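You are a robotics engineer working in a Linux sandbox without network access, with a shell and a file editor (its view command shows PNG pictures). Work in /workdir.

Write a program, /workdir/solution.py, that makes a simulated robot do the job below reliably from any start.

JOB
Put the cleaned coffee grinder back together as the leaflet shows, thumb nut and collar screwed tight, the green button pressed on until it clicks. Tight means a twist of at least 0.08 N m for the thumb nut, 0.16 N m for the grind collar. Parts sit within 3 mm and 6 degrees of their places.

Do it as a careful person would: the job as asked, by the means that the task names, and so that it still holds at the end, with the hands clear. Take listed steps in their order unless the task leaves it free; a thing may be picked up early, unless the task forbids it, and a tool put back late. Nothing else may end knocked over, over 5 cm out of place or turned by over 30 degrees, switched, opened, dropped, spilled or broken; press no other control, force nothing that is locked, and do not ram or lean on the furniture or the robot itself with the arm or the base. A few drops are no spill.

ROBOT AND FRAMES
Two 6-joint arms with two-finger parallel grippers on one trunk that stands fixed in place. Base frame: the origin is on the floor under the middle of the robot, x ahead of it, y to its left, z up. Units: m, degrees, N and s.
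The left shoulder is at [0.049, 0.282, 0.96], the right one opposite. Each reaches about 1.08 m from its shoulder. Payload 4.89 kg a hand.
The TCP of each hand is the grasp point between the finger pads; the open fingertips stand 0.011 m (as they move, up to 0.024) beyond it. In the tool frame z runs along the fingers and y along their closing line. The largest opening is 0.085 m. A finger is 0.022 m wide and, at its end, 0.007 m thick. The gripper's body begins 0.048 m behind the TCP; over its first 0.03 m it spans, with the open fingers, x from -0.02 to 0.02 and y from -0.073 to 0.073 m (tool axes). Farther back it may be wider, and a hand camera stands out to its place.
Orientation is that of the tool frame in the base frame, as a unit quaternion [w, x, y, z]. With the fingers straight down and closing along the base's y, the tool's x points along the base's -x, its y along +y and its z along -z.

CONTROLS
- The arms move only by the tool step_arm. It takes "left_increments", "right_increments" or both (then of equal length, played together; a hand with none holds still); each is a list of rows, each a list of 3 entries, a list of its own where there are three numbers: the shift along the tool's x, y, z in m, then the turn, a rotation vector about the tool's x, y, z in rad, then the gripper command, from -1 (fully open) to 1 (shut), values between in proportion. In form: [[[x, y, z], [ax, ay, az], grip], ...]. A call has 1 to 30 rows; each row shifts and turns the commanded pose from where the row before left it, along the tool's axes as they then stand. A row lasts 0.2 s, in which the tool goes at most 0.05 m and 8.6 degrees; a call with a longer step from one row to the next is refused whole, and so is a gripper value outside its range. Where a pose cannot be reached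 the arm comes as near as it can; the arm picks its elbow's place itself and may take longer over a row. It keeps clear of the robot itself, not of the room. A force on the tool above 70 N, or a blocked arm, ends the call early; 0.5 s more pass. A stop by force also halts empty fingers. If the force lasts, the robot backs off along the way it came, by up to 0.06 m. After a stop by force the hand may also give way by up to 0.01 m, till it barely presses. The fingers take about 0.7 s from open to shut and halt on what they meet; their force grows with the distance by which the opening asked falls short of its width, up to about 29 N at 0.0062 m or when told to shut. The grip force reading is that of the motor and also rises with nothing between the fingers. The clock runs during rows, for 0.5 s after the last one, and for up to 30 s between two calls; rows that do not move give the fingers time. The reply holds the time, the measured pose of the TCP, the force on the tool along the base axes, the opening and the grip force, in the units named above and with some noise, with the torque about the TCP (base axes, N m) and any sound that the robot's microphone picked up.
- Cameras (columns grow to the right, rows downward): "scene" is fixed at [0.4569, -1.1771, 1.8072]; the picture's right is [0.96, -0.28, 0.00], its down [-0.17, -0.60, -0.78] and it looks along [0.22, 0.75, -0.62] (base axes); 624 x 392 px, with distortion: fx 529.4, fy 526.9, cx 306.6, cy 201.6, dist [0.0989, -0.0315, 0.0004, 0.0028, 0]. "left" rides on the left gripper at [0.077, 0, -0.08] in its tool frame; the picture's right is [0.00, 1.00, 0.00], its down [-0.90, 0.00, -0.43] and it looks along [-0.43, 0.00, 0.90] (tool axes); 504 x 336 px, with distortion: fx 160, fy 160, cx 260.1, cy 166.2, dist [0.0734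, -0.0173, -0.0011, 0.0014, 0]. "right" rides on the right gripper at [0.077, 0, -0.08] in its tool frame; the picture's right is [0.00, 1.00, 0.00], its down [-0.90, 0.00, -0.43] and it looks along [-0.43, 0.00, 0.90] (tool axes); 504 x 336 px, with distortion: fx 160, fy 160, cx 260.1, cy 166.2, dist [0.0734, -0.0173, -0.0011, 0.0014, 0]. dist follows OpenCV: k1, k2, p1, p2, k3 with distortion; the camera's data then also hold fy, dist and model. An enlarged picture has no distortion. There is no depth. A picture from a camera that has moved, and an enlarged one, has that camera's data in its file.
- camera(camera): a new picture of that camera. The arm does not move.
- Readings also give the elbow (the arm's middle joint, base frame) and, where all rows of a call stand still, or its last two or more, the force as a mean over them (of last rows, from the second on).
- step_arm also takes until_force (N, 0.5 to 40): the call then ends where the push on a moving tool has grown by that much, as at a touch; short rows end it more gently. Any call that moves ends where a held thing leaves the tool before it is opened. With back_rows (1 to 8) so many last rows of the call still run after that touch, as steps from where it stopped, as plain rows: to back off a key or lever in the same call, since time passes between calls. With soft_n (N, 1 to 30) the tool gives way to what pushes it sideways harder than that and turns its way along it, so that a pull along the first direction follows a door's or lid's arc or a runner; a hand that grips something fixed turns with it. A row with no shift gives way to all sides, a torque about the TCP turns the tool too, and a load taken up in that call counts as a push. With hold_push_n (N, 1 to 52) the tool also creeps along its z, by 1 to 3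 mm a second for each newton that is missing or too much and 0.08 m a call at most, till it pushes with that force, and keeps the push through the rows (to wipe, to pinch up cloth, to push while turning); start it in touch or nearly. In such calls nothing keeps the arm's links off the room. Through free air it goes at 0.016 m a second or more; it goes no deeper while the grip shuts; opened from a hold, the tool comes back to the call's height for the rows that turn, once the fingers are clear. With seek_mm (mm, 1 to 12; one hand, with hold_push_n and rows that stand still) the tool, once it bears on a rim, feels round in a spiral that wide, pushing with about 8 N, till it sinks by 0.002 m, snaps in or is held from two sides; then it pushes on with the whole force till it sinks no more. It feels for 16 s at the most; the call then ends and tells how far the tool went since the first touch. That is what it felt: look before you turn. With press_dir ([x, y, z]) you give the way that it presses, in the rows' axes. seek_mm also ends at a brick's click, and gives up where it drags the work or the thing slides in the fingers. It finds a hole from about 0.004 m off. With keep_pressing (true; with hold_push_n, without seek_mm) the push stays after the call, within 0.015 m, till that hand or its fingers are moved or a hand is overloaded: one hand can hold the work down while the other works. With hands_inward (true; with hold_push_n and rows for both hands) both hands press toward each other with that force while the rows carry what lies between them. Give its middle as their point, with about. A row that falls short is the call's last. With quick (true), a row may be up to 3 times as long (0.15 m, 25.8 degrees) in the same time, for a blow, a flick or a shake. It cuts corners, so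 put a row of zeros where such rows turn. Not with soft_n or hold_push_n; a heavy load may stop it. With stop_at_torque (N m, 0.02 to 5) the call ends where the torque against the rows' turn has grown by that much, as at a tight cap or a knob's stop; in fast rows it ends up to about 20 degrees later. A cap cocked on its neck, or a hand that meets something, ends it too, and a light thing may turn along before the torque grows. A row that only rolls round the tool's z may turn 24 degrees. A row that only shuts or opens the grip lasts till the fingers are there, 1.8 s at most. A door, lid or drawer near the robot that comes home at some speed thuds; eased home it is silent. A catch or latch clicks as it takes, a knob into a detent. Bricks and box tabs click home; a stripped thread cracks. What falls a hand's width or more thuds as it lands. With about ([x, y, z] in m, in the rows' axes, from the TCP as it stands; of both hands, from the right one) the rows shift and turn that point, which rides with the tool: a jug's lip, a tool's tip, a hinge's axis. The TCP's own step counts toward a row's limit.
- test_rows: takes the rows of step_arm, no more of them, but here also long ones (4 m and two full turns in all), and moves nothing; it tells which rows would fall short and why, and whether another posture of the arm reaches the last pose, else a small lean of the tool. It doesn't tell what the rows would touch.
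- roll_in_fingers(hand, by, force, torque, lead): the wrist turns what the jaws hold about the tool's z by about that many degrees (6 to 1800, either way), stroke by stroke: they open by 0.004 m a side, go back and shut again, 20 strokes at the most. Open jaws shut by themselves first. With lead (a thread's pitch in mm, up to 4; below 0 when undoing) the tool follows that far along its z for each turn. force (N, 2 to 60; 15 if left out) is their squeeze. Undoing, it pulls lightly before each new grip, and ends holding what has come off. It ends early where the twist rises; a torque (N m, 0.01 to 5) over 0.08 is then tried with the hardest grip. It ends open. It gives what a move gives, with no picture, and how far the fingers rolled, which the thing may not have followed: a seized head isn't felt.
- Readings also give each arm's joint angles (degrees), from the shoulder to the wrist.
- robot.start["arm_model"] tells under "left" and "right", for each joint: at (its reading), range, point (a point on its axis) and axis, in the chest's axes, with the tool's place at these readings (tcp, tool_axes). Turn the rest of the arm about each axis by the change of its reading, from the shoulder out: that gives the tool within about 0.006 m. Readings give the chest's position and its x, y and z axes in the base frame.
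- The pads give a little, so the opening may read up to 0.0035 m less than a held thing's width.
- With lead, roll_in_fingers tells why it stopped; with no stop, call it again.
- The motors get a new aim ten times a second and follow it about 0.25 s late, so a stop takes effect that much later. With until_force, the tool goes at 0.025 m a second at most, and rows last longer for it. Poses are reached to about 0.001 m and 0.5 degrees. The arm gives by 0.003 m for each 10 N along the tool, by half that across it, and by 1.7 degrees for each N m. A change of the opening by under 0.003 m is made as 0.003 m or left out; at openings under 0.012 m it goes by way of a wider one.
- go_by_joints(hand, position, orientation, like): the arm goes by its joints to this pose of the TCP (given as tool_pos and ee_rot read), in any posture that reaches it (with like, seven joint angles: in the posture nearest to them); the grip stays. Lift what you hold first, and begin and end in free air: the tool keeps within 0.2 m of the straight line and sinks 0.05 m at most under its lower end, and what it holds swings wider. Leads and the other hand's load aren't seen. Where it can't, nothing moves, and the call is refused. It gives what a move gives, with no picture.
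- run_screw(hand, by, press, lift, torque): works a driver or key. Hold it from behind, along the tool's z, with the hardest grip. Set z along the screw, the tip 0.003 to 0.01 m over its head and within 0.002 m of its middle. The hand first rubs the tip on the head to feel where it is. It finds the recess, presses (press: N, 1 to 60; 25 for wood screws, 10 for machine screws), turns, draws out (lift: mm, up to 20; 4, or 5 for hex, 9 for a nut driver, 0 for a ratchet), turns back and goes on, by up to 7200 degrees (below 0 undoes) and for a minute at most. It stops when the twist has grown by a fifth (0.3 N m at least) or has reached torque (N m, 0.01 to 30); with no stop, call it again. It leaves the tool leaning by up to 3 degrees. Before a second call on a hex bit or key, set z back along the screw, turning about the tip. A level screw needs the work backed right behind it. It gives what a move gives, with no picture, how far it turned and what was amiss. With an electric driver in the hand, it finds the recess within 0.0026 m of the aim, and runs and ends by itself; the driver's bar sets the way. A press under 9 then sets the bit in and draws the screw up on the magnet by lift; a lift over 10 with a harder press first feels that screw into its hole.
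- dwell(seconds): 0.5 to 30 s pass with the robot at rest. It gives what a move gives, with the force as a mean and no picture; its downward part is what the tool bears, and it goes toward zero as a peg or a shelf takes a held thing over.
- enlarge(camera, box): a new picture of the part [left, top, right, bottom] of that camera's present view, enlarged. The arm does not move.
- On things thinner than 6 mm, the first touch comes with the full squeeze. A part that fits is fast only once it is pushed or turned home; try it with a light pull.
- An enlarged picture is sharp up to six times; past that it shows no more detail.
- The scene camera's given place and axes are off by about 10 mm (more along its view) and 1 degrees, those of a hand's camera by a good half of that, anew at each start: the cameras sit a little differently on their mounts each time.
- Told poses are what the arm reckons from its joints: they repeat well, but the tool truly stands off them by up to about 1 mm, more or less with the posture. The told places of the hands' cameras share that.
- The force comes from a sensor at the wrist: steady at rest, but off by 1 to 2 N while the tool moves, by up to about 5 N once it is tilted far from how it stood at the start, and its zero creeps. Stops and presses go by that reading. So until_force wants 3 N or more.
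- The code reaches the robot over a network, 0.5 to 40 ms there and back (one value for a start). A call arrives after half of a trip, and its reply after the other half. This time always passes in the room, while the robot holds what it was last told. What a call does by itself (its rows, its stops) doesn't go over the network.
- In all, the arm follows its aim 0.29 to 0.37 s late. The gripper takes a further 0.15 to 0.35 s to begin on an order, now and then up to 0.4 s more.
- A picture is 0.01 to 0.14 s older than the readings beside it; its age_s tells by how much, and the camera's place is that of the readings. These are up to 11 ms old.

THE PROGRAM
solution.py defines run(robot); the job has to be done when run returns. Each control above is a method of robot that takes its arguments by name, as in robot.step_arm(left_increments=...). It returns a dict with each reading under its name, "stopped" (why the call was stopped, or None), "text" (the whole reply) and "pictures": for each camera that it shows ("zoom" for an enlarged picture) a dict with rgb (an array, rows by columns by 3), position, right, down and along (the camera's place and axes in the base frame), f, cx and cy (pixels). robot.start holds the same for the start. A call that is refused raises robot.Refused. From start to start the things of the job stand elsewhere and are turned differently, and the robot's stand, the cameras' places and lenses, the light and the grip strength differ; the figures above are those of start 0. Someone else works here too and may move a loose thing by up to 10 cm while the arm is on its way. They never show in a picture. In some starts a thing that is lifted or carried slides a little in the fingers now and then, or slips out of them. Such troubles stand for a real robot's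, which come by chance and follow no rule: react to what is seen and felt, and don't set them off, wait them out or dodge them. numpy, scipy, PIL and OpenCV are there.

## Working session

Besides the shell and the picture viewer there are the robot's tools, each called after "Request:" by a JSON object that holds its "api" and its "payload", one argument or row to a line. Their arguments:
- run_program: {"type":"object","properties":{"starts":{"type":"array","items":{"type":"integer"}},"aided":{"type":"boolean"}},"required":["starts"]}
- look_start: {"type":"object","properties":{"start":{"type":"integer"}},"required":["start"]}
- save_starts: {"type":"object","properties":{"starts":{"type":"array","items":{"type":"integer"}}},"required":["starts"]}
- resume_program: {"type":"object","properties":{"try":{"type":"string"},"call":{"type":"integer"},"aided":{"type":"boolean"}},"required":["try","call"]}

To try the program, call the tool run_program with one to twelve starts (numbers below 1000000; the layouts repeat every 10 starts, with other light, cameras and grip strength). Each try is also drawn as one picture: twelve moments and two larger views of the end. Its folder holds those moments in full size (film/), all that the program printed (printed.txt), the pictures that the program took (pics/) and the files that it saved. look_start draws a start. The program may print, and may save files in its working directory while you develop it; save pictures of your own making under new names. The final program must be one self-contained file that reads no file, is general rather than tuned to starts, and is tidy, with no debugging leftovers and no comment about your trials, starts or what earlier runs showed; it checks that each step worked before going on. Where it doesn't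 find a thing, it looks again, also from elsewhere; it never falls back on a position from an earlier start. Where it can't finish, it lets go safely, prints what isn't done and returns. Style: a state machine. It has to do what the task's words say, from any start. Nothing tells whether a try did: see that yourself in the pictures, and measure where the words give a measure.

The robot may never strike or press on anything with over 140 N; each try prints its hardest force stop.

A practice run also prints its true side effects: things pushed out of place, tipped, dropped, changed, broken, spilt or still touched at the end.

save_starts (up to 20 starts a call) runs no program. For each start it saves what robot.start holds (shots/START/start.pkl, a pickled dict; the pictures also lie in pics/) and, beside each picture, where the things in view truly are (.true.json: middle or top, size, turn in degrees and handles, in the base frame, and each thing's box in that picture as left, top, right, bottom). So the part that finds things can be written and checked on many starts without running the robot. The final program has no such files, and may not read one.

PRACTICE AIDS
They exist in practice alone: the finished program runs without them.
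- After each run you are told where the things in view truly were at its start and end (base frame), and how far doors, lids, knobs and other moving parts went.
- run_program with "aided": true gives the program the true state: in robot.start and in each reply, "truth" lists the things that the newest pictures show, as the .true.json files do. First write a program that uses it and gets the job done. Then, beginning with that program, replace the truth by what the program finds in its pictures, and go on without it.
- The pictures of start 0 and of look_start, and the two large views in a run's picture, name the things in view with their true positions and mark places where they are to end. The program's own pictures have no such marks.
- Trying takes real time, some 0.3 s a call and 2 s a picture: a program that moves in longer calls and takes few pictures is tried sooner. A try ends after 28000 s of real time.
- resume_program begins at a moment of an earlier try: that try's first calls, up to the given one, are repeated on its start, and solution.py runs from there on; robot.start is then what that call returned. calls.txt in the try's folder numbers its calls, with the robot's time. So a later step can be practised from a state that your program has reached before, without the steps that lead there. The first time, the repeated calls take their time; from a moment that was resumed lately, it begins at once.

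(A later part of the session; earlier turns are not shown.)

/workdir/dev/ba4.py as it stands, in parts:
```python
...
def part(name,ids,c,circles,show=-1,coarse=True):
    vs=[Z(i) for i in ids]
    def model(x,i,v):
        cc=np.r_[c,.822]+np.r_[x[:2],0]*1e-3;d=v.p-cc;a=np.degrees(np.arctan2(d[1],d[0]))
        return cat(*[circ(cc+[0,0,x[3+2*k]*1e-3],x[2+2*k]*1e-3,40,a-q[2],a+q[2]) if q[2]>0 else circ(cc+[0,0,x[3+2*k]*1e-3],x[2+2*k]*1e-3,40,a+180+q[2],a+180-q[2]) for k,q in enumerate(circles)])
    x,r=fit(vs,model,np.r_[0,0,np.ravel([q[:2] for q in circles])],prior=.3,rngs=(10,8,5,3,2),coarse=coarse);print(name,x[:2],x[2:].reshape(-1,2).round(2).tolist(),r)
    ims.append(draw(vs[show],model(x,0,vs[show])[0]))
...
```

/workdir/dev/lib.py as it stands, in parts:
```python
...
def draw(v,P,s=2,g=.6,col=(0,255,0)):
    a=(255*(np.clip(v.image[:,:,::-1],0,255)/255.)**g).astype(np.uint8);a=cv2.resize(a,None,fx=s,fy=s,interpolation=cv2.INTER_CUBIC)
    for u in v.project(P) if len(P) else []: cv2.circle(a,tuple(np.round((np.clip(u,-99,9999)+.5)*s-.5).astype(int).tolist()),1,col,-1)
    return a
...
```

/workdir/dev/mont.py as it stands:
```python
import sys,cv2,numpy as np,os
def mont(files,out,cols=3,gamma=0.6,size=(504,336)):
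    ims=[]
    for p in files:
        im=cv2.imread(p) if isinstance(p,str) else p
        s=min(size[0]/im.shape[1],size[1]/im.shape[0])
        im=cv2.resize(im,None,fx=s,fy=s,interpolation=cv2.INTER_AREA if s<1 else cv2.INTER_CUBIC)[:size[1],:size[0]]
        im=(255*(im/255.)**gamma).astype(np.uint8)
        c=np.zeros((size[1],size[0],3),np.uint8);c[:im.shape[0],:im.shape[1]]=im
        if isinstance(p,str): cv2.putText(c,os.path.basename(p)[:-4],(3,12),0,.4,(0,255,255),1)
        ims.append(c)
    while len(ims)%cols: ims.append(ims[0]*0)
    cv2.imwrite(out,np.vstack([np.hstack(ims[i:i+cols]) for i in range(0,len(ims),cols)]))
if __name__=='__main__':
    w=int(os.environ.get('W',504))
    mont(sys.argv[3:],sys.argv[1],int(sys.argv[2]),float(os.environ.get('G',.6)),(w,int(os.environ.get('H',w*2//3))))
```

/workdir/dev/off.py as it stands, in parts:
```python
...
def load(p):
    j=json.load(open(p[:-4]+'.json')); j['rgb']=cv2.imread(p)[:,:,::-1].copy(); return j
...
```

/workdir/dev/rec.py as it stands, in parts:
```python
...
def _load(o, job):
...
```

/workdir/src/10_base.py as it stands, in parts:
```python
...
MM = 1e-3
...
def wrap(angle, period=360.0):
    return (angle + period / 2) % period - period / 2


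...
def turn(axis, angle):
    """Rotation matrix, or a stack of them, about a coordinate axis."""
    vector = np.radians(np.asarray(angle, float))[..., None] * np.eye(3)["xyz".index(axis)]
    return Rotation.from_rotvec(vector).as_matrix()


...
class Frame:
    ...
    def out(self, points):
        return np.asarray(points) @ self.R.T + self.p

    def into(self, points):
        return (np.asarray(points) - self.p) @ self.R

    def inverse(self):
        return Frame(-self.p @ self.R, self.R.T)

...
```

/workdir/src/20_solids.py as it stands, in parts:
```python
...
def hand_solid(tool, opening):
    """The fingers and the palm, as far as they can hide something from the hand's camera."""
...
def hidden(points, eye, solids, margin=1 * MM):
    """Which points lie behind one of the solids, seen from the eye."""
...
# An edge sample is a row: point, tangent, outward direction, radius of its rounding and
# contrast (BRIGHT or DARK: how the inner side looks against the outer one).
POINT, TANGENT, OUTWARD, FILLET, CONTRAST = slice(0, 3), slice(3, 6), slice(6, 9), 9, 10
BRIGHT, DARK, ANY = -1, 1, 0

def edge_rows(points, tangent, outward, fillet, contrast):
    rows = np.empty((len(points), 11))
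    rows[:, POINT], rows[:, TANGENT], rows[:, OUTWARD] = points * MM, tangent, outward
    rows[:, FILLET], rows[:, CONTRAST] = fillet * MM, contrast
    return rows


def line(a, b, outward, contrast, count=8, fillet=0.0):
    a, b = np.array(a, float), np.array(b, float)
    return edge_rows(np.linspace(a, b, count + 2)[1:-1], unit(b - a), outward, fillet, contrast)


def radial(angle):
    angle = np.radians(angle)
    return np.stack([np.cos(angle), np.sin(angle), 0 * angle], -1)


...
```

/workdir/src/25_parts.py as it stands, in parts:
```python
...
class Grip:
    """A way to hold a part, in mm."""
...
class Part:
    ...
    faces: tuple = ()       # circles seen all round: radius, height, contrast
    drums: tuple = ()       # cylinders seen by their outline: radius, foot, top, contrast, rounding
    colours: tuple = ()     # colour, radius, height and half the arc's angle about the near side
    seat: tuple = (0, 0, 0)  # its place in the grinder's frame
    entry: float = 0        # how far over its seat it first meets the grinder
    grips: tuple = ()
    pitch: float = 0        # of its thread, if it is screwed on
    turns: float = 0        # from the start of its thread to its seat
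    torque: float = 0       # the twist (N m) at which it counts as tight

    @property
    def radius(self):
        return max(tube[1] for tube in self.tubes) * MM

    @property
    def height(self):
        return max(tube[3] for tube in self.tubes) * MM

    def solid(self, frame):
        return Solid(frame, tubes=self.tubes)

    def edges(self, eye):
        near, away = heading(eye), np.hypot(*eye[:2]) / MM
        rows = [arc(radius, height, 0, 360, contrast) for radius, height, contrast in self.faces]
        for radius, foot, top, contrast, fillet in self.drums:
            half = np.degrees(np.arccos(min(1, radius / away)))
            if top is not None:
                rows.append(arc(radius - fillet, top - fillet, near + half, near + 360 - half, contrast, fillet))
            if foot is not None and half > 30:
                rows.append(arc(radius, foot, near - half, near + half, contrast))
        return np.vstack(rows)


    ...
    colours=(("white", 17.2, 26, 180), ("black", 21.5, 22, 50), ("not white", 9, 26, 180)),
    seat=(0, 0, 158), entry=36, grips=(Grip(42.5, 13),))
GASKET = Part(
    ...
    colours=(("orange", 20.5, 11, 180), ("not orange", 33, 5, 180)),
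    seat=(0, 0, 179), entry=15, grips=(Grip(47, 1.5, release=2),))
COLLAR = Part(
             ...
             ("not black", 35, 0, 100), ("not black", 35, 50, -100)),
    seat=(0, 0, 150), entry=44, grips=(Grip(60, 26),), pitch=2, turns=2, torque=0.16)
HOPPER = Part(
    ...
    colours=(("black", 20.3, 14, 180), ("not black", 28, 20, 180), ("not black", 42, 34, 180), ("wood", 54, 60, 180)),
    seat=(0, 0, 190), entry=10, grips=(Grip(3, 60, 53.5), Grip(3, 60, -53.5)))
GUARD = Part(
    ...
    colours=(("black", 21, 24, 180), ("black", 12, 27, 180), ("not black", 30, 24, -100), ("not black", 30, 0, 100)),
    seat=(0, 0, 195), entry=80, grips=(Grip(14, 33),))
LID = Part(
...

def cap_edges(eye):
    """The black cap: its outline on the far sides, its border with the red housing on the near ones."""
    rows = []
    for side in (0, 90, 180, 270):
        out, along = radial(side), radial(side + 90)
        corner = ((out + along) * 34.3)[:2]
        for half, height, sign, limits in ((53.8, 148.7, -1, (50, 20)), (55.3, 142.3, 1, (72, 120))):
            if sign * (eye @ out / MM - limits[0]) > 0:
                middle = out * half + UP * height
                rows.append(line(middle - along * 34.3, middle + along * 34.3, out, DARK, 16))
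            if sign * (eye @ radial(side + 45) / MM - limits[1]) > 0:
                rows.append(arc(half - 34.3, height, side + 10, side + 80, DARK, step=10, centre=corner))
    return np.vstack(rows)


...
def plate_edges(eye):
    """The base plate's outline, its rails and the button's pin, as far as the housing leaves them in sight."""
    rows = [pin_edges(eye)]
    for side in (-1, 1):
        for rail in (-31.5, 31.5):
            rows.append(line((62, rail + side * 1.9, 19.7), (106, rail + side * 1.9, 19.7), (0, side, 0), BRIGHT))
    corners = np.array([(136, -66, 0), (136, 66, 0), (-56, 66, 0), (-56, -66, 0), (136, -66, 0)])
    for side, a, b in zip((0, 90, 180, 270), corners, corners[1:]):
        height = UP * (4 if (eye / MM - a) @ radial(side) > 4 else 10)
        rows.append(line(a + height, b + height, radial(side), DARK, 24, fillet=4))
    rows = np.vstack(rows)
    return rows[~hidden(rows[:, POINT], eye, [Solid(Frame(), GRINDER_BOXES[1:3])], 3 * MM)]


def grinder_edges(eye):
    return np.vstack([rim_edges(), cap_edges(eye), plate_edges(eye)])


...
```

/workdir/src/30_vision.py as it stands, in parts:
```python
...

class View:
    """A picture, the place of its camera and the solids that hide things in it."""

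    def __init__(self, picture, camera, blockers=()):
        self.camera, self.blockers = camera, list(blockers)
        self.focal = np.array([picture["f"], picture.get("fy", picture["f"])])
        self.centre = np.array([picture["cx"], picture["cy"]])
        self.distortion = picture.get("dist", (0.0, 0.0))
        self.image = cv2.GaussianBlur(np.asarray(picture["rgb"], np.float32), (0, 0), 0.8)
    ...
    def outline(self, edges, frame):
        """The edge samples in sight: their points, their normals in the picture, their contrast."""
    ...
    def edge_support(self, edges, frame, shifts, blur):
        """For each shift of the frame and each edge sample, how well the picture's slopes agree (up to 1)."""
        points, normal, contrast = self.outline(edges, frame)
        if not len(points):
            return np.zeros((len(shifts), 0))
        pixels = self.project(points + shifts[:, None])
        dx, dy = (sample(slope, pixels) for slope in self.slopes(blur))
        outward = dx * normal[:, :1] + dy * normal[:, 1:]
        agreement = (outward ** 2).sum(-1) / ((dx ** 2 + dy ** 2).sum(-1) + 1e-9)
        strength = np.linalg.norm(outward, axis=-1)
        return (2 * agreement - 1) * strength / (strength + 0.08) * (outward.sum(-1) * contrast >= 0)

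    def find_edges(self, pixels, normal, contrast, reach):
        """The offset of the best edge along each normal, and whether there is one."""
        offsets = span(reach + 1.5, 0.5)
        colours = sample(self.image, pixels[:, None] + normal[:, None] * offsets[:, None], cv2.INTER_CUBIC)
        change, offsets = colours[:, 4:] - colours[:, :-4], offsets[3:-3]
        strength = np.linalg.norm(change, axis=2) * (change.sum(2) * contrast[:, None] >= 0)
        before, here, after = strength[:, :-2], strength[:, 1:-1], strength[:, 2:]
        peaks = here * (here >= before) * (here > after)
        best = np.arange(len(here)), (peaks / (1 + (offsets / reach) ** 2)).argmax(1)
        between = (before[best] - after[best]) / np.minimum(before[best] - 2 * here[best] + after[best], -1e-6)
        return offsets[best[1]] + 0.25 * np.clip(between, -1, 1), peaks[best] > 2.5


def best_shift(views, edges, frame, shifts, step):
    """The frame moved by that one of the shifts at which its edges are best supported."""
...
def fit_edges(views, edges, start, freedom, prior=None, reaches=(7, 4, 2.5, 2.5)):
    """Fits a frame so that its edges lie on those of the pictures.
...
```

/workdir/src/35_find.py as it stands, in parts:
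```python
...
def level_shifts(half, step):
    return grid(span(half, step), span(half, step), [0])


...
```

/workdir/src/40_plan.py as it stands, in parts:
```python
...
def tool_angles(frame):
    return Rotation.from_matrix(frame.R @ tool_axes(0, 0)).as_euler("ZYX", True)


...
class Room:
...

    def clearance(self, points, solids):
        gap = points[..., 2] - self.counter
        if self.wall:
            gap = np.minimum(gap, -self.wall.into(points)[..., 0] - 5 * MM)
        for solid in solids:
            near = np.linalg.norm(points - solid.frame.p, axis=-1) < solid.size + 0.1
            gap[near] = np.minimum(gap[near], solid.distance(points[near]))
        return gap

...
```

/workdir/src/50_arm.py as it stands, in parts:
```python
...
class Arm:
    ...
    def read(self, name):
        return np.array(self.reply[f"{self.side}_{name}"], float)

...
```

View /tmp/m.png

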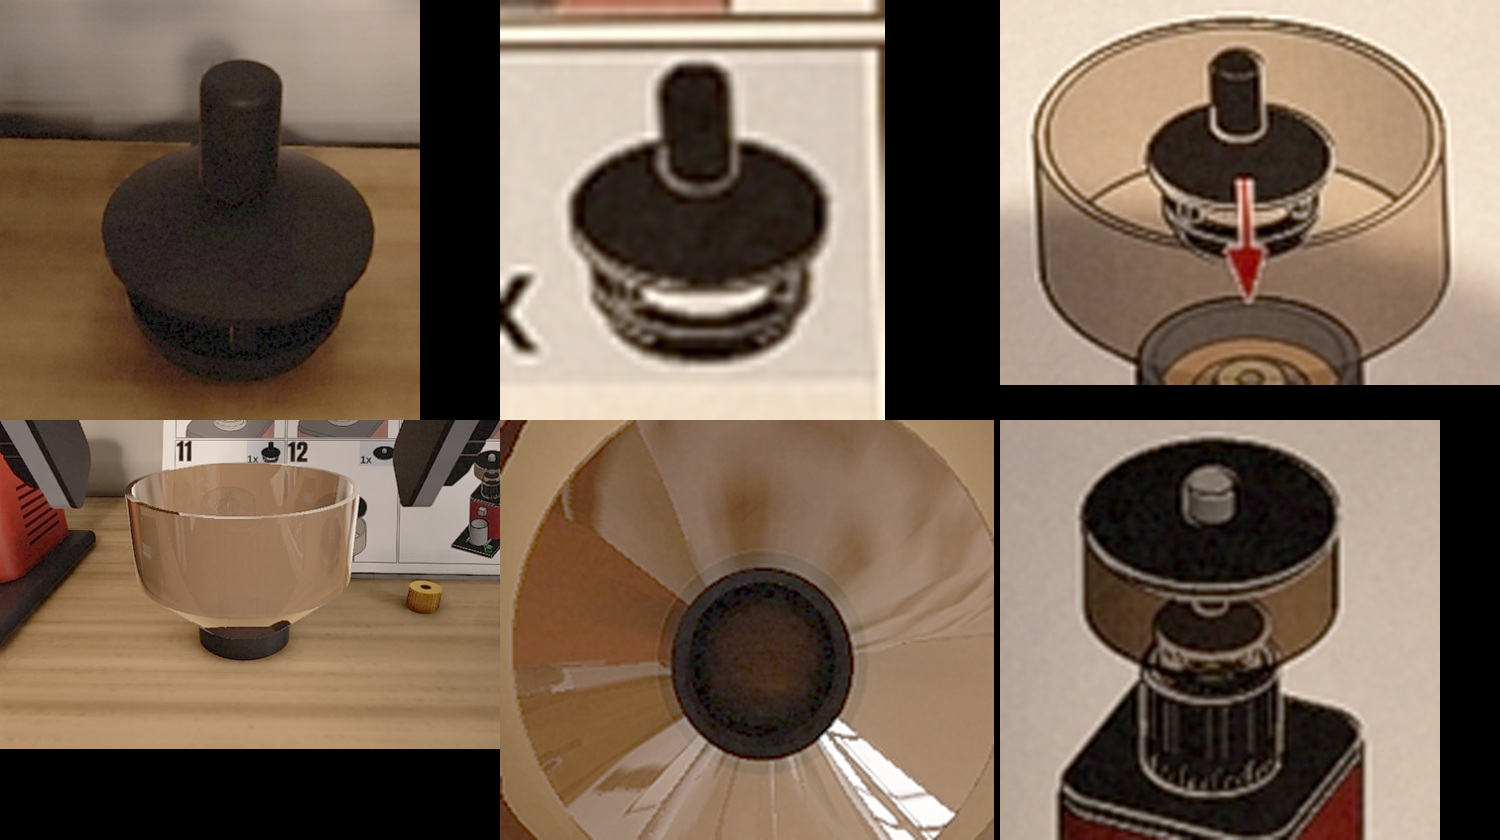

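```bash
cd /workdir && cat >> dev/lib.py <<'E'
exec(open('/workdir/dev/rec.py').read().split("_RESUME = None")[0].split("class _Rec")[0]+"\ndef _load"+open('/workdir/dev/rec.py').read().split("_RESUME = None")[0].split("def _load")[1])
class Obj: pass
def rec(run):
    return pickle.load(open(glob.glob(f'/workdir/runs/{run}*')[0]+'/rec.pkl','rb'))
def fake_job(R,data):
    rb=Obj();rb.start=R['start'];job=Obj();job.robot=rb;job.arms=[Arm(rb,'left'),Arm(rb,'right')];vars(job).update(_load(data,job));return job
def true_frames(T):
    tr={n:Frame(np.r_[t['centre'][:2],t['foot_top_z'][0]],turn('z',t['yaw'])) for n,t in T.items() if 'foot_top_z' in t}
    if 'start button' in tr: tr['green button']=tr['start button']
    b=T['grinder body'];R=turn('z',b['yaw']-90);tr['body']=Frame(np.r_[b['centre'][:2],.822]-.04*R[:,0],R);return tr
def rview(R,n):
    d=[v for v in R['views'] if v['n']==n][0];cam=Frame(*d['cam']);tool=cam@Frame(*d['mount']).inverse()
    v=View(dict(d['pic'],rgb=cv2.imdecode(d['pic']['rgb'],1)),cam,[hand_solid(tool,d['opening'])]);v.tool=tool;v.job=fake_job(R,d['job']);v.d=d
    v.truth=true_frames(d['truth']) if d['truth'] else None;return v
def overlay(v,edges,frame,s=1,g=.45):
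    return draw(v,v.outline(edges,frame)[0],s,g)
E
cd dev && python3 - <<'E'
from lib import *
F=[]
for run,ns in (('012_start2',(29,30)),('012_start3',(29,30)),('012_start3',(59,60))):
    R=rec(run);V=[rview(R,n) for n in ns];j=V[0].job
    for v in V: v.blockers.append(j.part.solid(v.tool@j.load.frame))
    g=j.room.grinder;print('prior vs truth',(g.p-V[0].truth['body'].p)/MM,g.yaw-V[0].truth['body'].yaw)
    f,_=best_shift(V,grinder_edges,g,level_shifts(6*MM,.5*MM),.5*MM);print((f.p-g.p)/MM)
    f,q=fit_edges(V,grinder_edges,f,(3,3,.5,0,0,2));print((f.p-g.p)/MM,q)
    F+=[overlay(v,grinder_edges,f,2) for v in V]
mont(F[:4],'/tmp/m.png',2,1,(756,504))
E
```

```text
prior vs truth [-1.06 -0.38 -0.71] 0.17076669362941743
[3.5 0.  0. ]
[ 3.32 -0.46 -0.5 ] 0.8787878787878788
prior vs truth [-0.69  0.47  0.41] 0.5008230763120025
[0.  0.5 0. ]
[-0.03  0.33 -0.76] 0.9381443298969072
prior vs truth [-0.72  0.8  -0.35] 0.4740947638092621
[ 1.  -0.5  0. ]
[ 1.08 -0.57 -0.23] 0.9491525423728814
```

View /tmp/m.png

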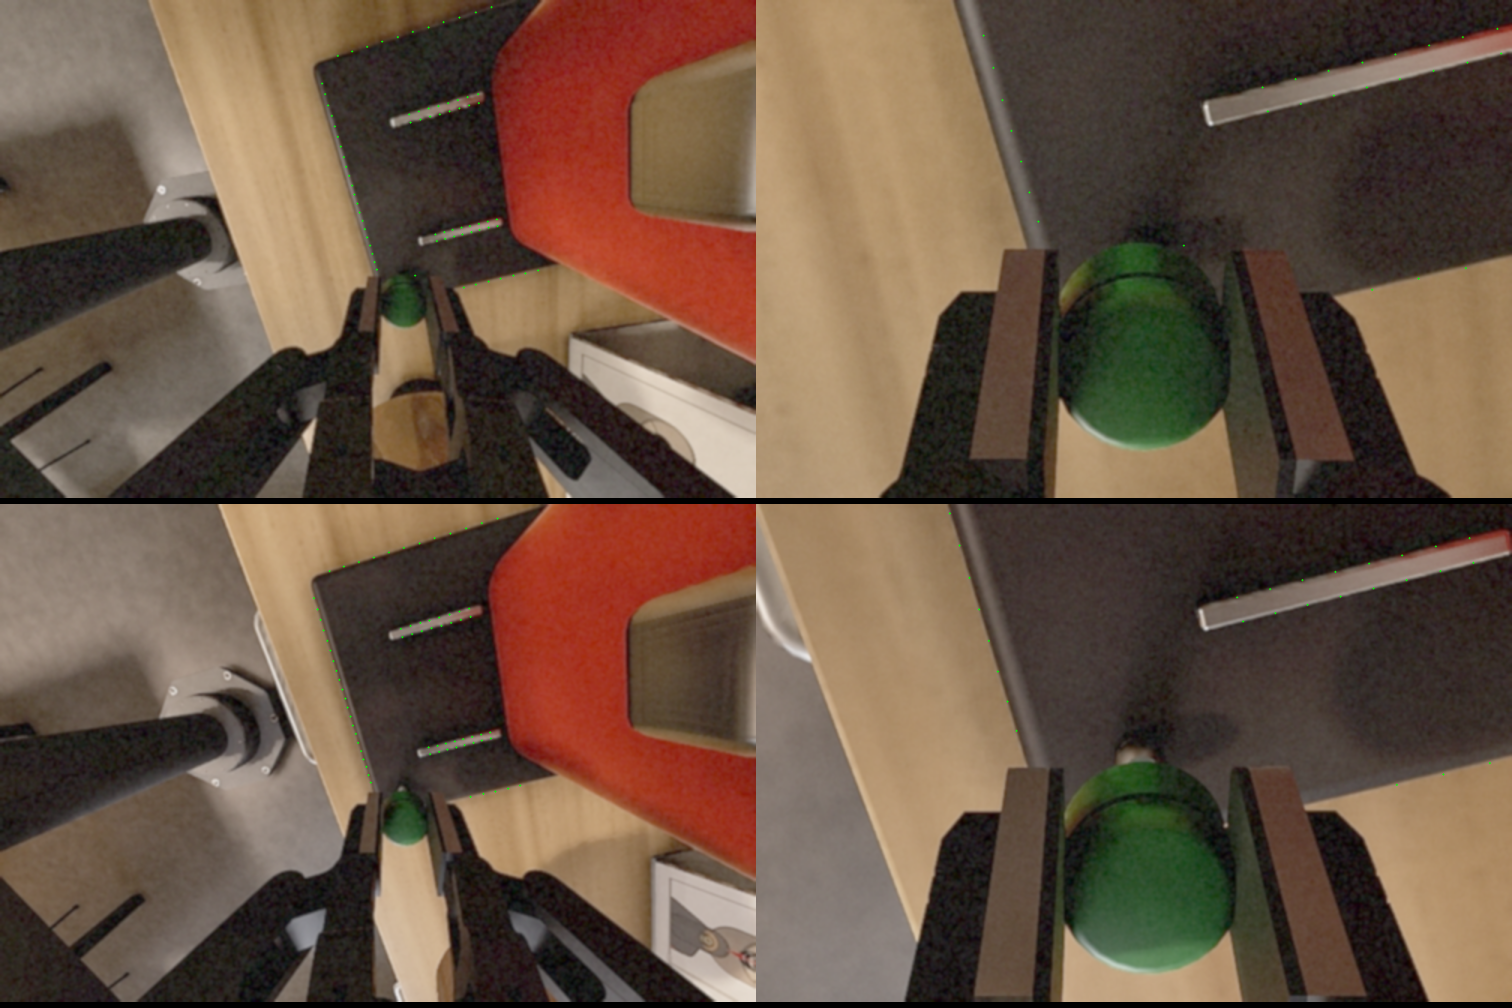

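```bash
cd /workdir && cat dev/t_shift.py; cat runs/011_start9/log.txt | cut -c1-200 | tail -30; cd dev; python3 - <<'E'
from lib import *
R=rec('012_start9')
for e in R['log'][18:31]:
    r=e['reply'];b=[t for t in r.get('truth') or [] if t['name']=='grinder body']
    q=Rotation.from_quat(np.roll(r['right_ee_rot'],-1)).as_matrix() if 'right_ee_rot' in r else None
    print(e['n'],e['call'],r.get('right_tool_pos'),q is not None and tool_angles(Frame(R=q)),r.get('right_wrist_force'),r.get('right_wrist_torque'),r.get('right_grip_width'),b and (b[0]['centre'],b[0]['yaw'],b[0]['tilt']))
print([v['n'] for v in R['views']])
F=[draw(rview(R,n),[],1) for n in (22,23,29,30)]
import glob
F+=[cv2.imread(f) for f in sorted(glob.glob('../runs/012_start9/film/*'))[2:7]]
mont(F,'/tmp/m.png',3,1,(500,333))
E
```

```text
from lib import *
def best(room,P,part,place):
    sol=room.solids(part);res=[];A=np.arange(0,360,7.5)
    for h,pl in P.items():
        for grip,lean,g in grasps(part,span(50,10)):
            if place:
                sh=[0*UP,room.grinder.R[:,0]*.012] if part is CUP else [grip.release*MM*UP,(part.entry+10)*MM*UP]
                b=pl.track_costs([f@g for f in spins(room.seat(part),A)],sh,(grip.width+8)*MM,sol)
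            else: b=pl.track_costs([f@g for f in spins(room.loose[part],A)],[0*UP,.04*UP],min(.085,(grip.width+14)*MM),sol)
            res.append((round(float(b.min()+grip.cost+(lean/25)**2),1),h[0],int(lean),part.grips.index(grip),round(float(b.min()),1)))
    return min(res)
for s,items in((9,((BUTTON,1),(CUP,1))),(6,((PADDLE,0),)),(0,((BUTTON,1),(CUP,1))),(8,((BUTTON,1),(CUP,1)))):
    room,S=true_room(s);G=room.grinder;out=[]
    P={h:Planner(Kinematics(S['arm_model'][h],np.array(S['chest position'])),room) for h in('left','right')}
    for dy in(-24,-12,0,12,24):
        for a in range(90,271,45):
            c=G.out([.02,0,0])
            for r in(.042,.038,.034):
                room.grinder=Frame(c+radial(a)*r,turn('z',dy))@Frame(-c)@G
                if np.linalg.norm(room.grinder.out([[0,0,0],[.04,0,0]])-G.out([[0,0,0],[.04,0,0]]),axis=1).max()<.0435:break
            r=[best(room,P,*i) for i in items];out.append((round(sum(x[0] for x in r),1),dy,a,r))
    for o in sorted(out)[:6]:print(s,*o)
19 step_arm [0.7202, -0.2399, 1.1898] [  0.13 -14.7   -0.13] [0.0, 0.7, -0.9] [-0.09, -0.04, -0.01] 0.0852 ([0.864, 0.03, 0.917], 59.0, 0)
20 step_arm [0.7202, -0.2399, 1.1898] [  0.02 -14.7   -0.12] [-0.1, 0.7, -1.1] [-0.09, -0.08, -0.01] 0.0672 ([0.864, 0.03, 0.917], 59.0, 0)
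21 step_arm [0.8288, 0.0503, 1.0489] [ 58.81 -20.39   0.02] [0.9, 1.2, -0.8] [-0.11, 0.06, -0.01] 0.0672 ([0.864, 0.03, 0.917], 59.0, 0)
22 enlarge None False None None None ([0.864, 0.03, 0.917], 59.0, 0)
23 enlarge None False None None None ([0.864, 0.03, 0.917], 59.0, 0)
24 step_arm [0.8307, 0.0494, 0.9974] [ 58.77 -19.91  -0.11] [0.6, 1.2, -0.4] [-0.15, 0.02, 0.0] 0.0672 ([0.864, 0.03, 0.917], 59.0, 0)
25 step_arm [0.8296, 0.05, 0.9975] [ 58.85 -20.11   0.03] [-0.9, 4.0, 2.0] [-0.06, 0.28, 0.24] 0.0508 ([0.864, 0.03, 0.917], 59.0, 0)
26 step_arm [0.7937, 0.1041, 1.0103] [ 37.5  -21.75  -1.19] [9.6, 4.1, -0.8] [-0.12, -0.12, 0.03] 0.0 ([0.811, 0.063, 0.924], 55.0, 7)
27 step_arm [0.7934, 0.1039, 1.0103] [ 37.52 -21.6   -1.27] [0.6, 1.5, -1.5] [-0.12, -0.02, -0.04] 0.0676 ([0.82, 0.071, 0.917], 54.0, 0)
28 step_arm [0.7911, 0.1036, 1.0606] [ 37.44 -21.16  -1.1 ] [0.8, 1.4, -1.3] [-0.15, 0.01, -0.04] 0.0676 ([0.82, 0.071, 0.917], 54.0, 0)
29 enlarge None False None None None ([0.82, 0.071, 0.917], 54.0, 0)
30 enlarge None False None None None ([0.82, 0.071, 0.917], 54.0, 0)
31 step_arm [0.7911, 0.1036, 1.0606] [ 37.44 -21.16  -1.1 ] [0.8, 1.5, -1.3] [-0.15, 0.01, -0.04] 0.0376 ([0.82, 0.071, 0.917], 54.0, 0)
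[7, 8, 9, 10, 11, 12, 13, 14, 15, 16, 17, 18, 22, 23, 29, 30, 33, 39, 40, 41]cat: runs/011_start9/log.txt: No such file or directory
```

View /tmp/m.png

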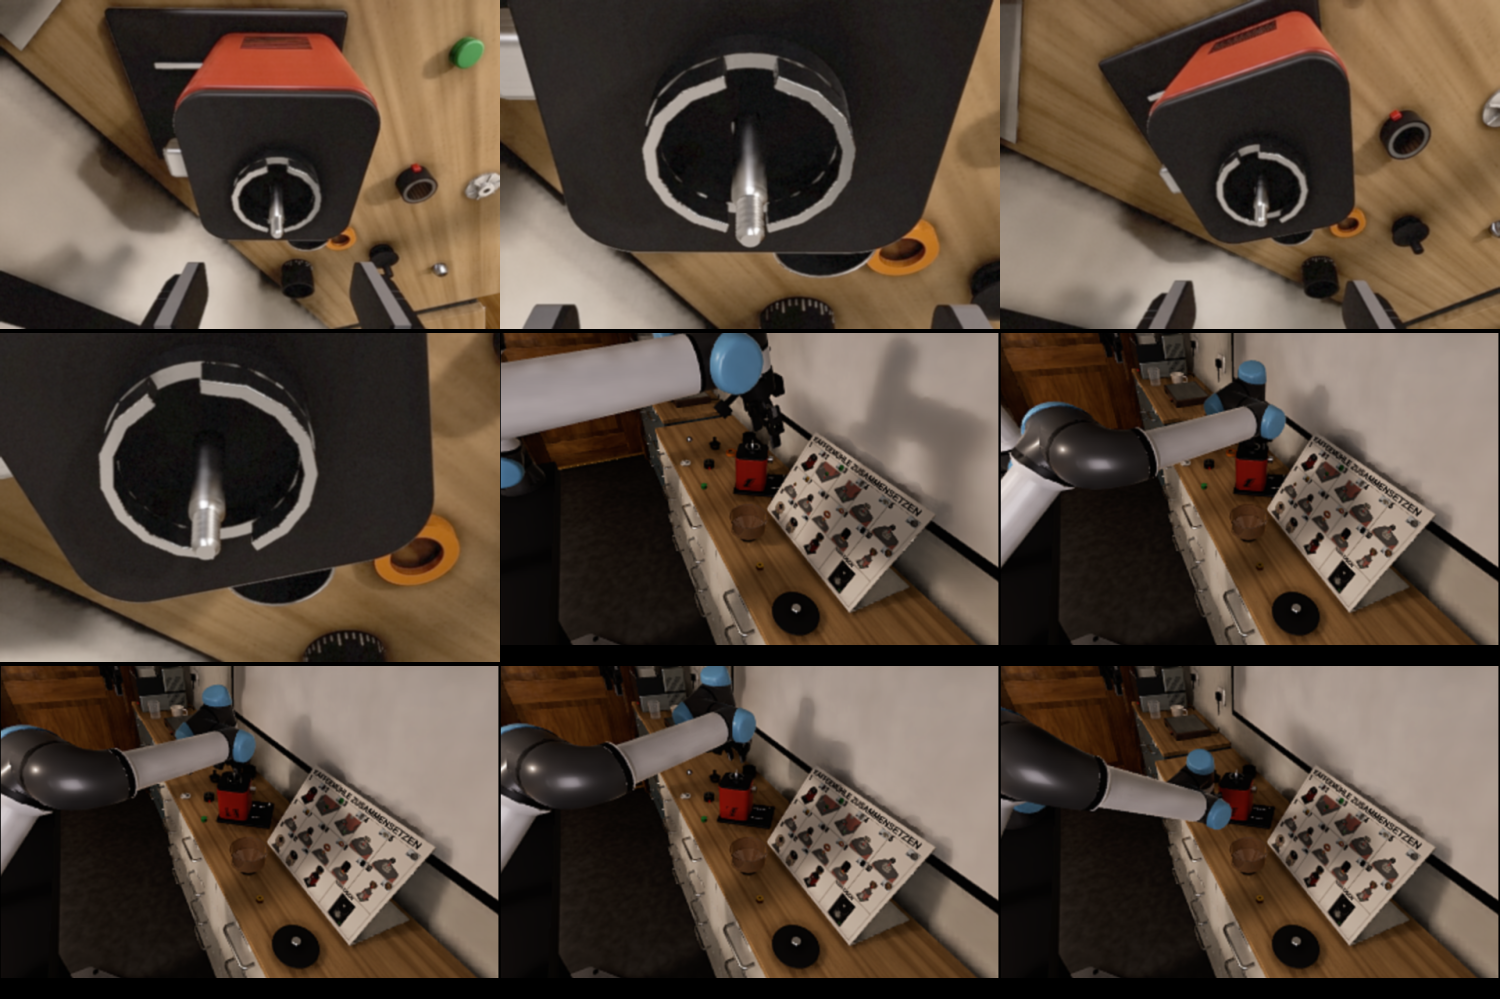

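```bash
cd /workdir
cat > dev/moves.py <<'E'
from lib import *
for run in sys.argv[1:]:
    R=rec(run);last={}
    for e in R['log']:
        r=e['reply']
        if 'left_tool_pos' in r: P=[np.array(r[h+'_tool_pos']) for h in('left','right')]
        for t in r.get('truth') or []:
            c=np.array(t['centre']);n=t['name']
            if n in last and np.linalg.norm(c-last[n][0])>.004 and not (n.split()[-1] in e['state'] and not e['state'].startswith(('approach','plan'))) and last[n][0][2]<.93:
                print(run,n,last[n][1],'->',e['n'],e['state'],(c-last[n][0])/MM,'tilt',t.get('tilt'),'yaw',t['yaw']-last[n][2],'tcp dist',[round(np.linalg.norm(p-last[n][0]),2) for p in P])
            last[n]=(c,e['n'],t['yaw'])
E
cd dev; python3 moves.py 012_start3 012_start2 012_start9 006_start3 2>&1 | sed 's/np.float64//g' | head -30; python3 - <<'E'
from lib import *
R=rec('012_start3')
for e in R['log'][226:240]:
    r=e['reply'];b=[t for t in r.get('truth') or [] if t['name']=='gasket']
    print(e['n'],e['state'],r.get('left_tool_pos'),r.get('left_grip_width'),r.get('left_grasp_force'),b and (b[0]['centre'],b[0]['tilt']))
E
```

```text
Traceback (most recent call last):
  File "/workdir/dev/moves.py", line 11, in <module>
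    last[n]=(c,e['n'],t['yaw'])
                      ~^^^^^^^
KeyError: 'yaw'
227 grasp:gasket [0.7699, 0.265, 0.8642] 0.0636 0.1 ([0.771, 0.264, 0.827], 0)
228 grasp:gasket [0.7693, 0.265, 0.8473] 0.0636 0.0 ([0.771, 0.264, 0.827], 0)
229 grasp:gasket [0.7693, 0.2649, 0.8473] 0.048 1.2 ([0.77, 0.264, 0.828], 0)
230 grasp:gasket [0.7696, 0.2649, 0.8818] 0.0476 0.8 ([0.77, 0.264, 0.857], 0)
231 carry:gasket [0.7761, -0.1067, 1.0534] 0.0476 1.0 ([0.777, -0.108, 1.029], 0)
232 align:gasket None None None ([0.777, -0.108, 1.029], 0)
233 align:gasket None None None ([0.777, -0.108, 1.029], 0)
234 align:gasket None None None ([0.777, -0.108, 1.029], 0)
235 seat:gasket [0.7749, -0.1064, 1.0483] 0.0476 0.4 ([0.776, -0.108, 1.023], 0)
236 seat:gasket [0.775, -0.1063, 1.0482] 0.0476 1.1 ([0.776, -0.108, 1.023], 0)
237 seat:gasket [0.7758, -0.1069, 1.048] 0.0476 0.9 ([0.776, -0.109, 1.023], 1)
238 seat:gasket [0.7753, -0.1076, 1.0342] 0.0488 7.6 ([0.776, -0.109, 1.009], 6)
239 seat:gasket [0.7748, -0.1082, 1.0291] 0.0488 7.9 ([0.775, -0.108, 1.007], 1)
240 seat:gasket [0.7746, -0.1085, 1.032] 0.0488 7.8 ([0.775, -0.108, 1.009], 1)
```

```bash
cd /workdir/dev; sed -i "s/t\['yaw'\]/t.get('yaw',0)/g" moves.py; python3 moves.py 012_start3 012_start2 012_start9 006_start3 2>&1 | sed 's/np.float64//g' | head -30; python3 - <<'E'
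from lib import *
R=rec('012_start3');T={}
for e in R['log']:
    for t in e['reply'].get('truth') or []: T[t['name']]=t
for t in T.values(): print(t)
print(R['log'][346]['reply']['text'])
E
```

```text
012_start3 grounds cup 44 -> 45 approach:grounds cup [-94.  12.   0.] tilt 0 yaw 0.0 tcp dist [(0.08), (1.0)]
012_start3 grounds cup 282 -> 283 screw:grind collar [-2.  4. -1.] tilt 0 yaw -3.0 tcp dist [(0.71), (0.17)]
012_start3 start button 282 -> 283 screw:grind collar [-3.  7. -1.] tilt 0 yaw -2.0 tcp dist [(0.75), (0.22)]
012_start9 grinder body 25 -> 26 make_room: [-53.  33.   7.] tilt 7 yaw -4.0 tcp dist [(0.67), (0.14)]
012_start9 grinder body 26 -> 27 make_room: [ 9.  8. -7.] tilt 0 yaw -1.0 tcp dist [(0.61), (0.1)]
{'name': 'grinder body', 'centre': [0.734, -0.099, 0.917], 'size': [0.14, 0.2, 0.19], 'yaw': -100.0, 'tilt': 0, 'foot_top_z': [0.822, 1.012]}
{'name': 'paddle wheel', 'centre': [0.773, -0.106, 0.978], 'size': [0.042, 0.042, 0.012], 'yaw': -61.0, 'tilt': 0, 'foot_top_z': [0.972, 0.984]}
{'name': 'cone burr', 'centre': [0.773, -0.106, 0.993], 'size': [0.027, 0.027, 0.018], 'yaw': -67.0, 'tilt': 0, 'foot_top_z': [0.984, 1.002]}
{'name': 'ring burr', 'centre': [0.774, -0.105, 0.993], 'size': [0.05, 0.043, 0.026], 'yaw': 80.0, 'tilt': 0, 'foot_top_z': [0.98, 1.006]}
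{'name': 'gasket', 'centre': [0.774, -0.105, 1.006], 'size': [0.05, 0.05, 0.011], 'yaw': -87.0, 'tilt': 0, 'foot_top_z': [1.001, 1.012]}
{'name': 'bean hopper', 'centre': [0.775, -0.105, 1.054], 'size': [0.11, 0.11, 0.085], 'yaw': -72.0, 'tilt': 0, 'foot_top_z': [1.012, 1.097]}
{'name': 'finger guard', 'centre': [0.767, -0.109, 1.135], 'size': [0.05, 0.05, 0.055], 'yaw': 36.0, 'tilt': 1, 'foot_top_z': [1.107, 1.163]}
{'name': 'hopper lid', 'centre': [0.62, -0.617, 0.836], 'size': [0.112, 0.112, 0.029], 'yaw': 76.0, 'tilt': 0, 'foot_top_z': [0.822, 0.851]}
{'name': 'grounds cup', 'centre': [0.689, -0.093, 0.871], 'size': [0.056, 0.056, 0.07], 'yaw': -106.0, 'tilt': 0, 'foot_top_z': [0.836, 0.906]}
{'name': 'thumb nut', 'centre': [0.774, -0.106, 1.009], 'size': [0.019, 0.018, 0.014], 'yaw': 26.0, 'tilt': 0, 'foot_top_z': [1.002, 1.016]}
{'name': 'grind collar', 'centre': [0.774, -0.106, 0.997], 'size': [0.06, 0.06, 0.05], 'yaw': -75.0, 'tilt': 0, 'foot_top_z': [0.972, 1.022]}
{'name': 'start button', 'centre': [0.646, -0.136, 0.844], 'size': [0.022, 0.022, 0.015], 'yaw': 28.0, 'tilt': 0, 'foot_top_z': [0.836, 0.851]}
{'name': 'leaflet', 'centre': [0.859, -0.486, 0.955], 'size': [0.42, 0.193, 0.265], 'yaw': -97.0, 'tilt': 0, 'foot_top_z': [0.822, 1.087]}
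{'name': 'top workshop drawer', 'centre': [0.772, 0.343, 0.693], 'handles': [[0.627, 0.36, 0.755]], 'moves': 'slides', 'axis': [-0.99, 0.12, 0.0], 'now': 0.0, 'shut_open': [0.0, 0.306]}
{'name': 'top plan drawer', 'centre': [0.723, -0.074, 0.693], 'handles': [[0.578, -0.057, 0.755]], 'moves': 'slides', 'axis': [-0.99, 0.12, 0.0], 'now': 0.0, 'shut_open': [0.0, 0.306]}
{'name': 'third workshop drawer', 'centre': [0.772, 0.343, 0.513], 'handles': [[0.627, 0.36, 0.575]], 'moves': 'slides', 'axis': [-0.99, 0.12, 0.0], 'now': 0.0, 'shut_open': [0.0, 0.306]}
{'name': 'third plan drawer', 'centre': [0.723, -0.074, 0.513], 'handles': [[0.578, -0.057, 0.575]], 'moves': 'slides', 'axis': [-0.99, 0.12, 0.0], 'now': 0.0, 'shut_open': [0.0, 0.306]}
{'name': 'top guest drawer', 'centre': [0.674, -0.491, 0.693], 'handles': [[0.529, -0.474, 0.755]], 'moves': 'slides', 'axis': [-0.99, 0.12, 0.0], 'now': 0.0, 'shut_open': [0.0, 0.306]}
{'name': 'third guest drawer', 'centre': [0.674, -0.491, 0.513], 'handles': [[0.529, -0.474, 0.575]], 'moves': 'slides', 'axis': [-0.99, 0.12, 0.0], 'now': 0.0, 'shut_open': [0.0, 0.306]}
time_s: 696.6
left_tool_pos: [0.7713, -0.105, 1.0785]
left_ee_rot: [0.066, 0.916, -0.356, 0.173]
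left_wrist_force: [-0.8, 0.2, 7.3]
left_mean force: [-0.28, -0.76, 6.01]
left_wrist_torque: [-0.01, 0.1, -0.02]
left_grip_width: 0.014
left_grasp_force: 37.4
left_joint angles: [26.1, 44.9, 0.0, 43.9, 109.3, 84.2, 164.6]
left_elbow: [0.3259, 0.2821, 1.261]
right_tool_pos: [0.4813, -0.4998, 1.2015]
right_ee_rot: [0.0, 0.128, 0.992, -0.002]
right_wrist_force: [1.0, 0.0, -0.1]
right_mean force: [0.74, 0.16, -0.01]
right_wrist_torque: [-0.02, 0.16, 0.0]
right_grip_width: 0.012
right_grasp_force: 0.1
right_joint angles: [-28.9, -10.7, 0.0, 91.1, 80.4, 90.2, -14.2]
right_elbow: [-0.0059, -0.3762, 1.3782]
left joints allow a turn about the tool's z of: [330.0, -10.0]
the left tool went since the first touch: [-0.0009, -0.0019, -0.0004]
chest position: [0.0001, 0.0, 0.96]
chest axes: [[1.0, 0.0, 0.0002], [0.0, 1.0, -0.0001], [-0.0002, 0.0001, 1.0]]
```

```bash
cd /workdir && cp -r src /workdir/keep/src_012 && python3 - <<'E'
import re
def sub(f,a,b,n=1):
    s=open(f).read();assert s.count(a)>=1,(f,a);open(f,'w').write(s.replace(a,b) if n==0 else s.replace(a,b,n))
f='src/20_solids.py'
sub(f,'''# contrast (BRIGHT or DARK: how the inner side looks against the outer one).
POINT, TANGENT, OUTWARD, FILLET, CONTRAST = slice(0, 3), slice(3, 6), slice(6, 9), 9, 10
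BRIGHT, DARK, ANY = -1, 1, 0''','''# contrast (how the inner side looks against the outer one, as weights for red, green and blue).
POINT, TANGENT, OUTWARD, FILLET, CONTRAST = slice(0, 3), slice(3, 6), slice(6, 9), 9, slice(10, 13)
BRIGHT, DARK, GREY, ANY = (-0.6, -0.6, -0.6), (0.6, 0.6, 0.6), (1, 0, -1.3), (0, 0, 0)''')
sub(f,'(len(points), 11)','(len(points), 13)')
f='src/30_vision.py'
sub(f,'''        strength = np.linalg.norm(outward, axis=-1)
        return (2 * agreement - 1) * strength / (strength + 0.08) * (outward.sum(-1) * contrast >= 0)''','''        strength = edge_strength(outward, contrast)
        return (2 * agreement - 1) * strength / (strength + 0.08)''')
sub(f,"strength = np.linalg.norm(change, axis=2) * (change.sum(2) * contrast[:, None] >= 0)","strength = edge_strength(change, contrast[:, None])")
sub(f,'''class View:''','''def edge_strength(change, contrast):
    return np.where(contrast.any(-1), np.maximum((change * contrast).sum(-1), 0), np.linalg.norm(change, axis=-1))


class View:''')
f='src/25_parts.py'
sub(f,'seat=(0, 0, 195), entry=80','seat=(0, 0, 197), entry=78')
sub(f,'''def cap_edges(eye):
    """The black cap: its outline on the far sides, its border with the red housing on the near ones."""''','''def housing_edges(eye):
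    """The black cap's outline on the far sides, and the red housing's borders on the near ones."""''')
sub(f,'''        for half, height, sign, limits in ((53.8, 148.7, -1, (50, 20)), (55.3, 142.3, 1, (72, 120))):''','''        for half, height, contrast, sign, limits in ((53.8, 148.7, DARK, -1, (50, 20)), (55.3, 142.3, GREY, 1, (72, 120)),
                                                     (55.3, 14, BRIGHT, 1, (72, 120))):''')
sub(f,"out, DARK, 16))","out, contrast, 16))")
sub(f,"side + 80, DARK, step","side + 80, contrast, step")
sub(f,"cap_edges(eye), plate","housing_edges(eye), plate")
sub(f,"radial(side), DARK, 24, fillet=4","radial(side), GREY, 24, fillet=4")
sub(f,'''(0, side, 0), BRIGHT))
    corners''','''(0, side, 0), BRIGHT))
        rows.append(line((107, 30 * side, 19.7), (107, 33 * side, 19.7), (1, 0, 0), BRIGHT, 4))
    corners''')
sub(f,'''    torque: float = 0       # the twist (N m) at which it counts as tight
''','''    torque: float = 0       # the twist (N m) at which it counts as tight
    bears: bool = False     # whether later parts are centred on it
''')
sub(f,"grips=(Grip(42.5, 13),))","grips=(Grip(42.5, 13),), bears=True)")
sub(f,"grips=(Grip(47, 1.5, release=2),))","grips=(Grip(46, 1.5, release=2),), bears=True)")
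sub(f,"torque=0.16)","torque=0.16, bears=True)")
sub(f,"Grip(3, 60, -53.5)))","Grip(3, 60, -53.5)), bears=True)")
f='src/40_plan.py'
sub(f,'''    def clearance(self''','''    def edges(self, eye):
        """The edges in sight of the grinder and of the part that bears the next one, in the grinder's frame."""
        seats = {part: Frame(np.array(part.seat) * MM) for part in self.fitted}
        groups = {None: grinder_edges(eye)}
        for part in [part for part in self.fitted if part.bears][-1:]:
            groups[part] = part.edges(seats[part].into(eye))
            groups[part][:, POINT] += seats[part].p
        return np.vstack([rows[~hidden(rows[:, POINT], eye, [p.solid(seats[p]) for p in seats if p is not owner])]
                          for owner, rows in groups.items()])

    def clearance(self''')
E
cat > dev/sub.py <<'E'
def sub(f,a,b,n=1):
    f='/workdir/src/'+[x for x in __import__('os').listdir('/workdir/src') if x.startswith(str(f))][0]
    s=open(f).read();assert s.count(a)>=1,(f,a);assert n==0 or s.count(a)==1,('many',f,a);open(f,'w').write(s.replace(a,b))
def between(f,a,b,new):
    f='/workdir/src/'+[x for x in __import__('os').listdir('/workdir/src') if x.startswith(str(f))][0]
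    s=open(f).read();i=s.index(a);j=s.index(b,i+1) if b else len(s);open(f,'w').write(s[:i]+new+s[j:])
E
cd dev; cat > t_gr.py <<'E'
from lib import *
F=[]
for run in sys.argv[1:]:
    R=rec(run);ns=[v['n'] for v in R['views'] if v['state'].startswith(('align','screw'))]
    for n in ns:
        if n+1 in ns or n-1 not in ns or n>400: continue
        V=[rview(R,k) for k in(n-1,n)];j=V[0].job;room=j.room
        for v in V:
            if j.load: v.blockers.append(j.part.solid(v.tool@j.load.frame))
        g=room.grinder;T=V[0].truth['body']
        f,sc=best_shift(V,room.edges,g,level_shifts(6*MM,.5*MM),.5*MM)
        f,q=fit_edges(V,room.edges,f,(3,3,.5,0,0,2));s=np.array(j.part.seat)*MM
        print(run,n,j.part.name,'prior',(g.out(s)-T.out(s))/MM,'fit',(f.out(s)-T.out(s))/MM,round(wrap(f.yaw-T.yaw),1),round(sc,2),round(q,2),[len(v.outline(room.edges,f)[0]) for v in V])
        F+=[overlay(v,room.edges,f,1) for v in V]
mont(F[:30],'/tmp/m.png',5,1,(300,200))
E
python3 t_gr.py 012_start2 012_start3
```

```text
012_start2 30 green button prior [-0.94 -0.75 -0.71] fit [-0.81 -0.5  -0.76] -0.1 0.69 0.85 [94, 30]
012_start3 30 green button prior [-0.39 -0.65  0.41] fit [-0.48 -0.15  0.01] 0.5 0.68 0.9 [94, 31]
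012_start3 60 grounds cup prior [-0.82  0.09 -0.35] fit [ 0.98 -0.33 -0.21] 0.3 0.57 0.75 [74, 7]
012_start3 82 paddle wheel prior [ 0.35  0.23 -0.59] fit [-0.36  0.27 -0.06] 0.2 0.72 0.96 [148, 97]
012_start3 100 cone burr prior [-0.36  0.28  0.03] fit [-0.3   0.02 -0.12] 0.1 0.64 0.84 [235, 122]
012_start3 118 thumb nut prior [-0.31  0.05  0.01] fit [-0.29  0.24  0.58] 0.4 0.75 0.9 [220, 161]
012_start3 128 thumb nut prior [-0.3   0.24  0.6 ] fit [-0.22  0.43  0.31] 0.3 0.75 0.85 [233, 198]
012_start3 216 ring burr prior [-0.22  0.44  0.3 ] fit [-0.57  0.66 -0.58] 0.4 0.5 0.69 [196, 121]
012_start3 234 gasket prior [-0.58  0.65 -0.5 ] fit [-0.68  0.36  1.35] 0.9 0.47 0.63 [229, 155]
012_start3 255 grind collar prior [-0.47  0.67 -1.64] fit [ 0.05  0.19 -0.11] 0.2 0.59 0.73 [213, 122]
012_start3 264 grind collar prior [ 0.03  0.19 -0.12] fit [-1.43  1.03 -0.68] 0.3 0.45 0.48 [221, 143]
012_start3 325 bean hopper prior [ 1.69 -1.55 -0.92] fit [ 0.9   0.49 -0.13] 0.8 0.49 0.69 [175, 54]
012_start3 342 finger guard prior [ 2.22  0.46 -0.42] fit [ 0.34  0.29 -0.08] 0.2 0.72 0.77 [197, 88]
012_start3 355 finger guard prior [ 2.22  0.46 -0.42] fit [-0.63 -0.2  -0.07] -0.7 0.69 0.84 [195, 76]
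012_start3 368 finger guard prior [ 2.22  0.46 -0.42] fit [-0.92 -0.87 -0.18] 0.1 0.7 0.84 [191, 73]
012_start3 381 finger guard prior [ 2.22  0.46 -0.42] fit [-0.7  -0.55 -0.36] 0.6 0.68 0.8 [200, 74]
012_start3 394 finger guard prior [ 2.22  0.46 -0.42] fit [-1.06 -0.39  0.04] 1.5 0.64 0.81 [194, 73]
```

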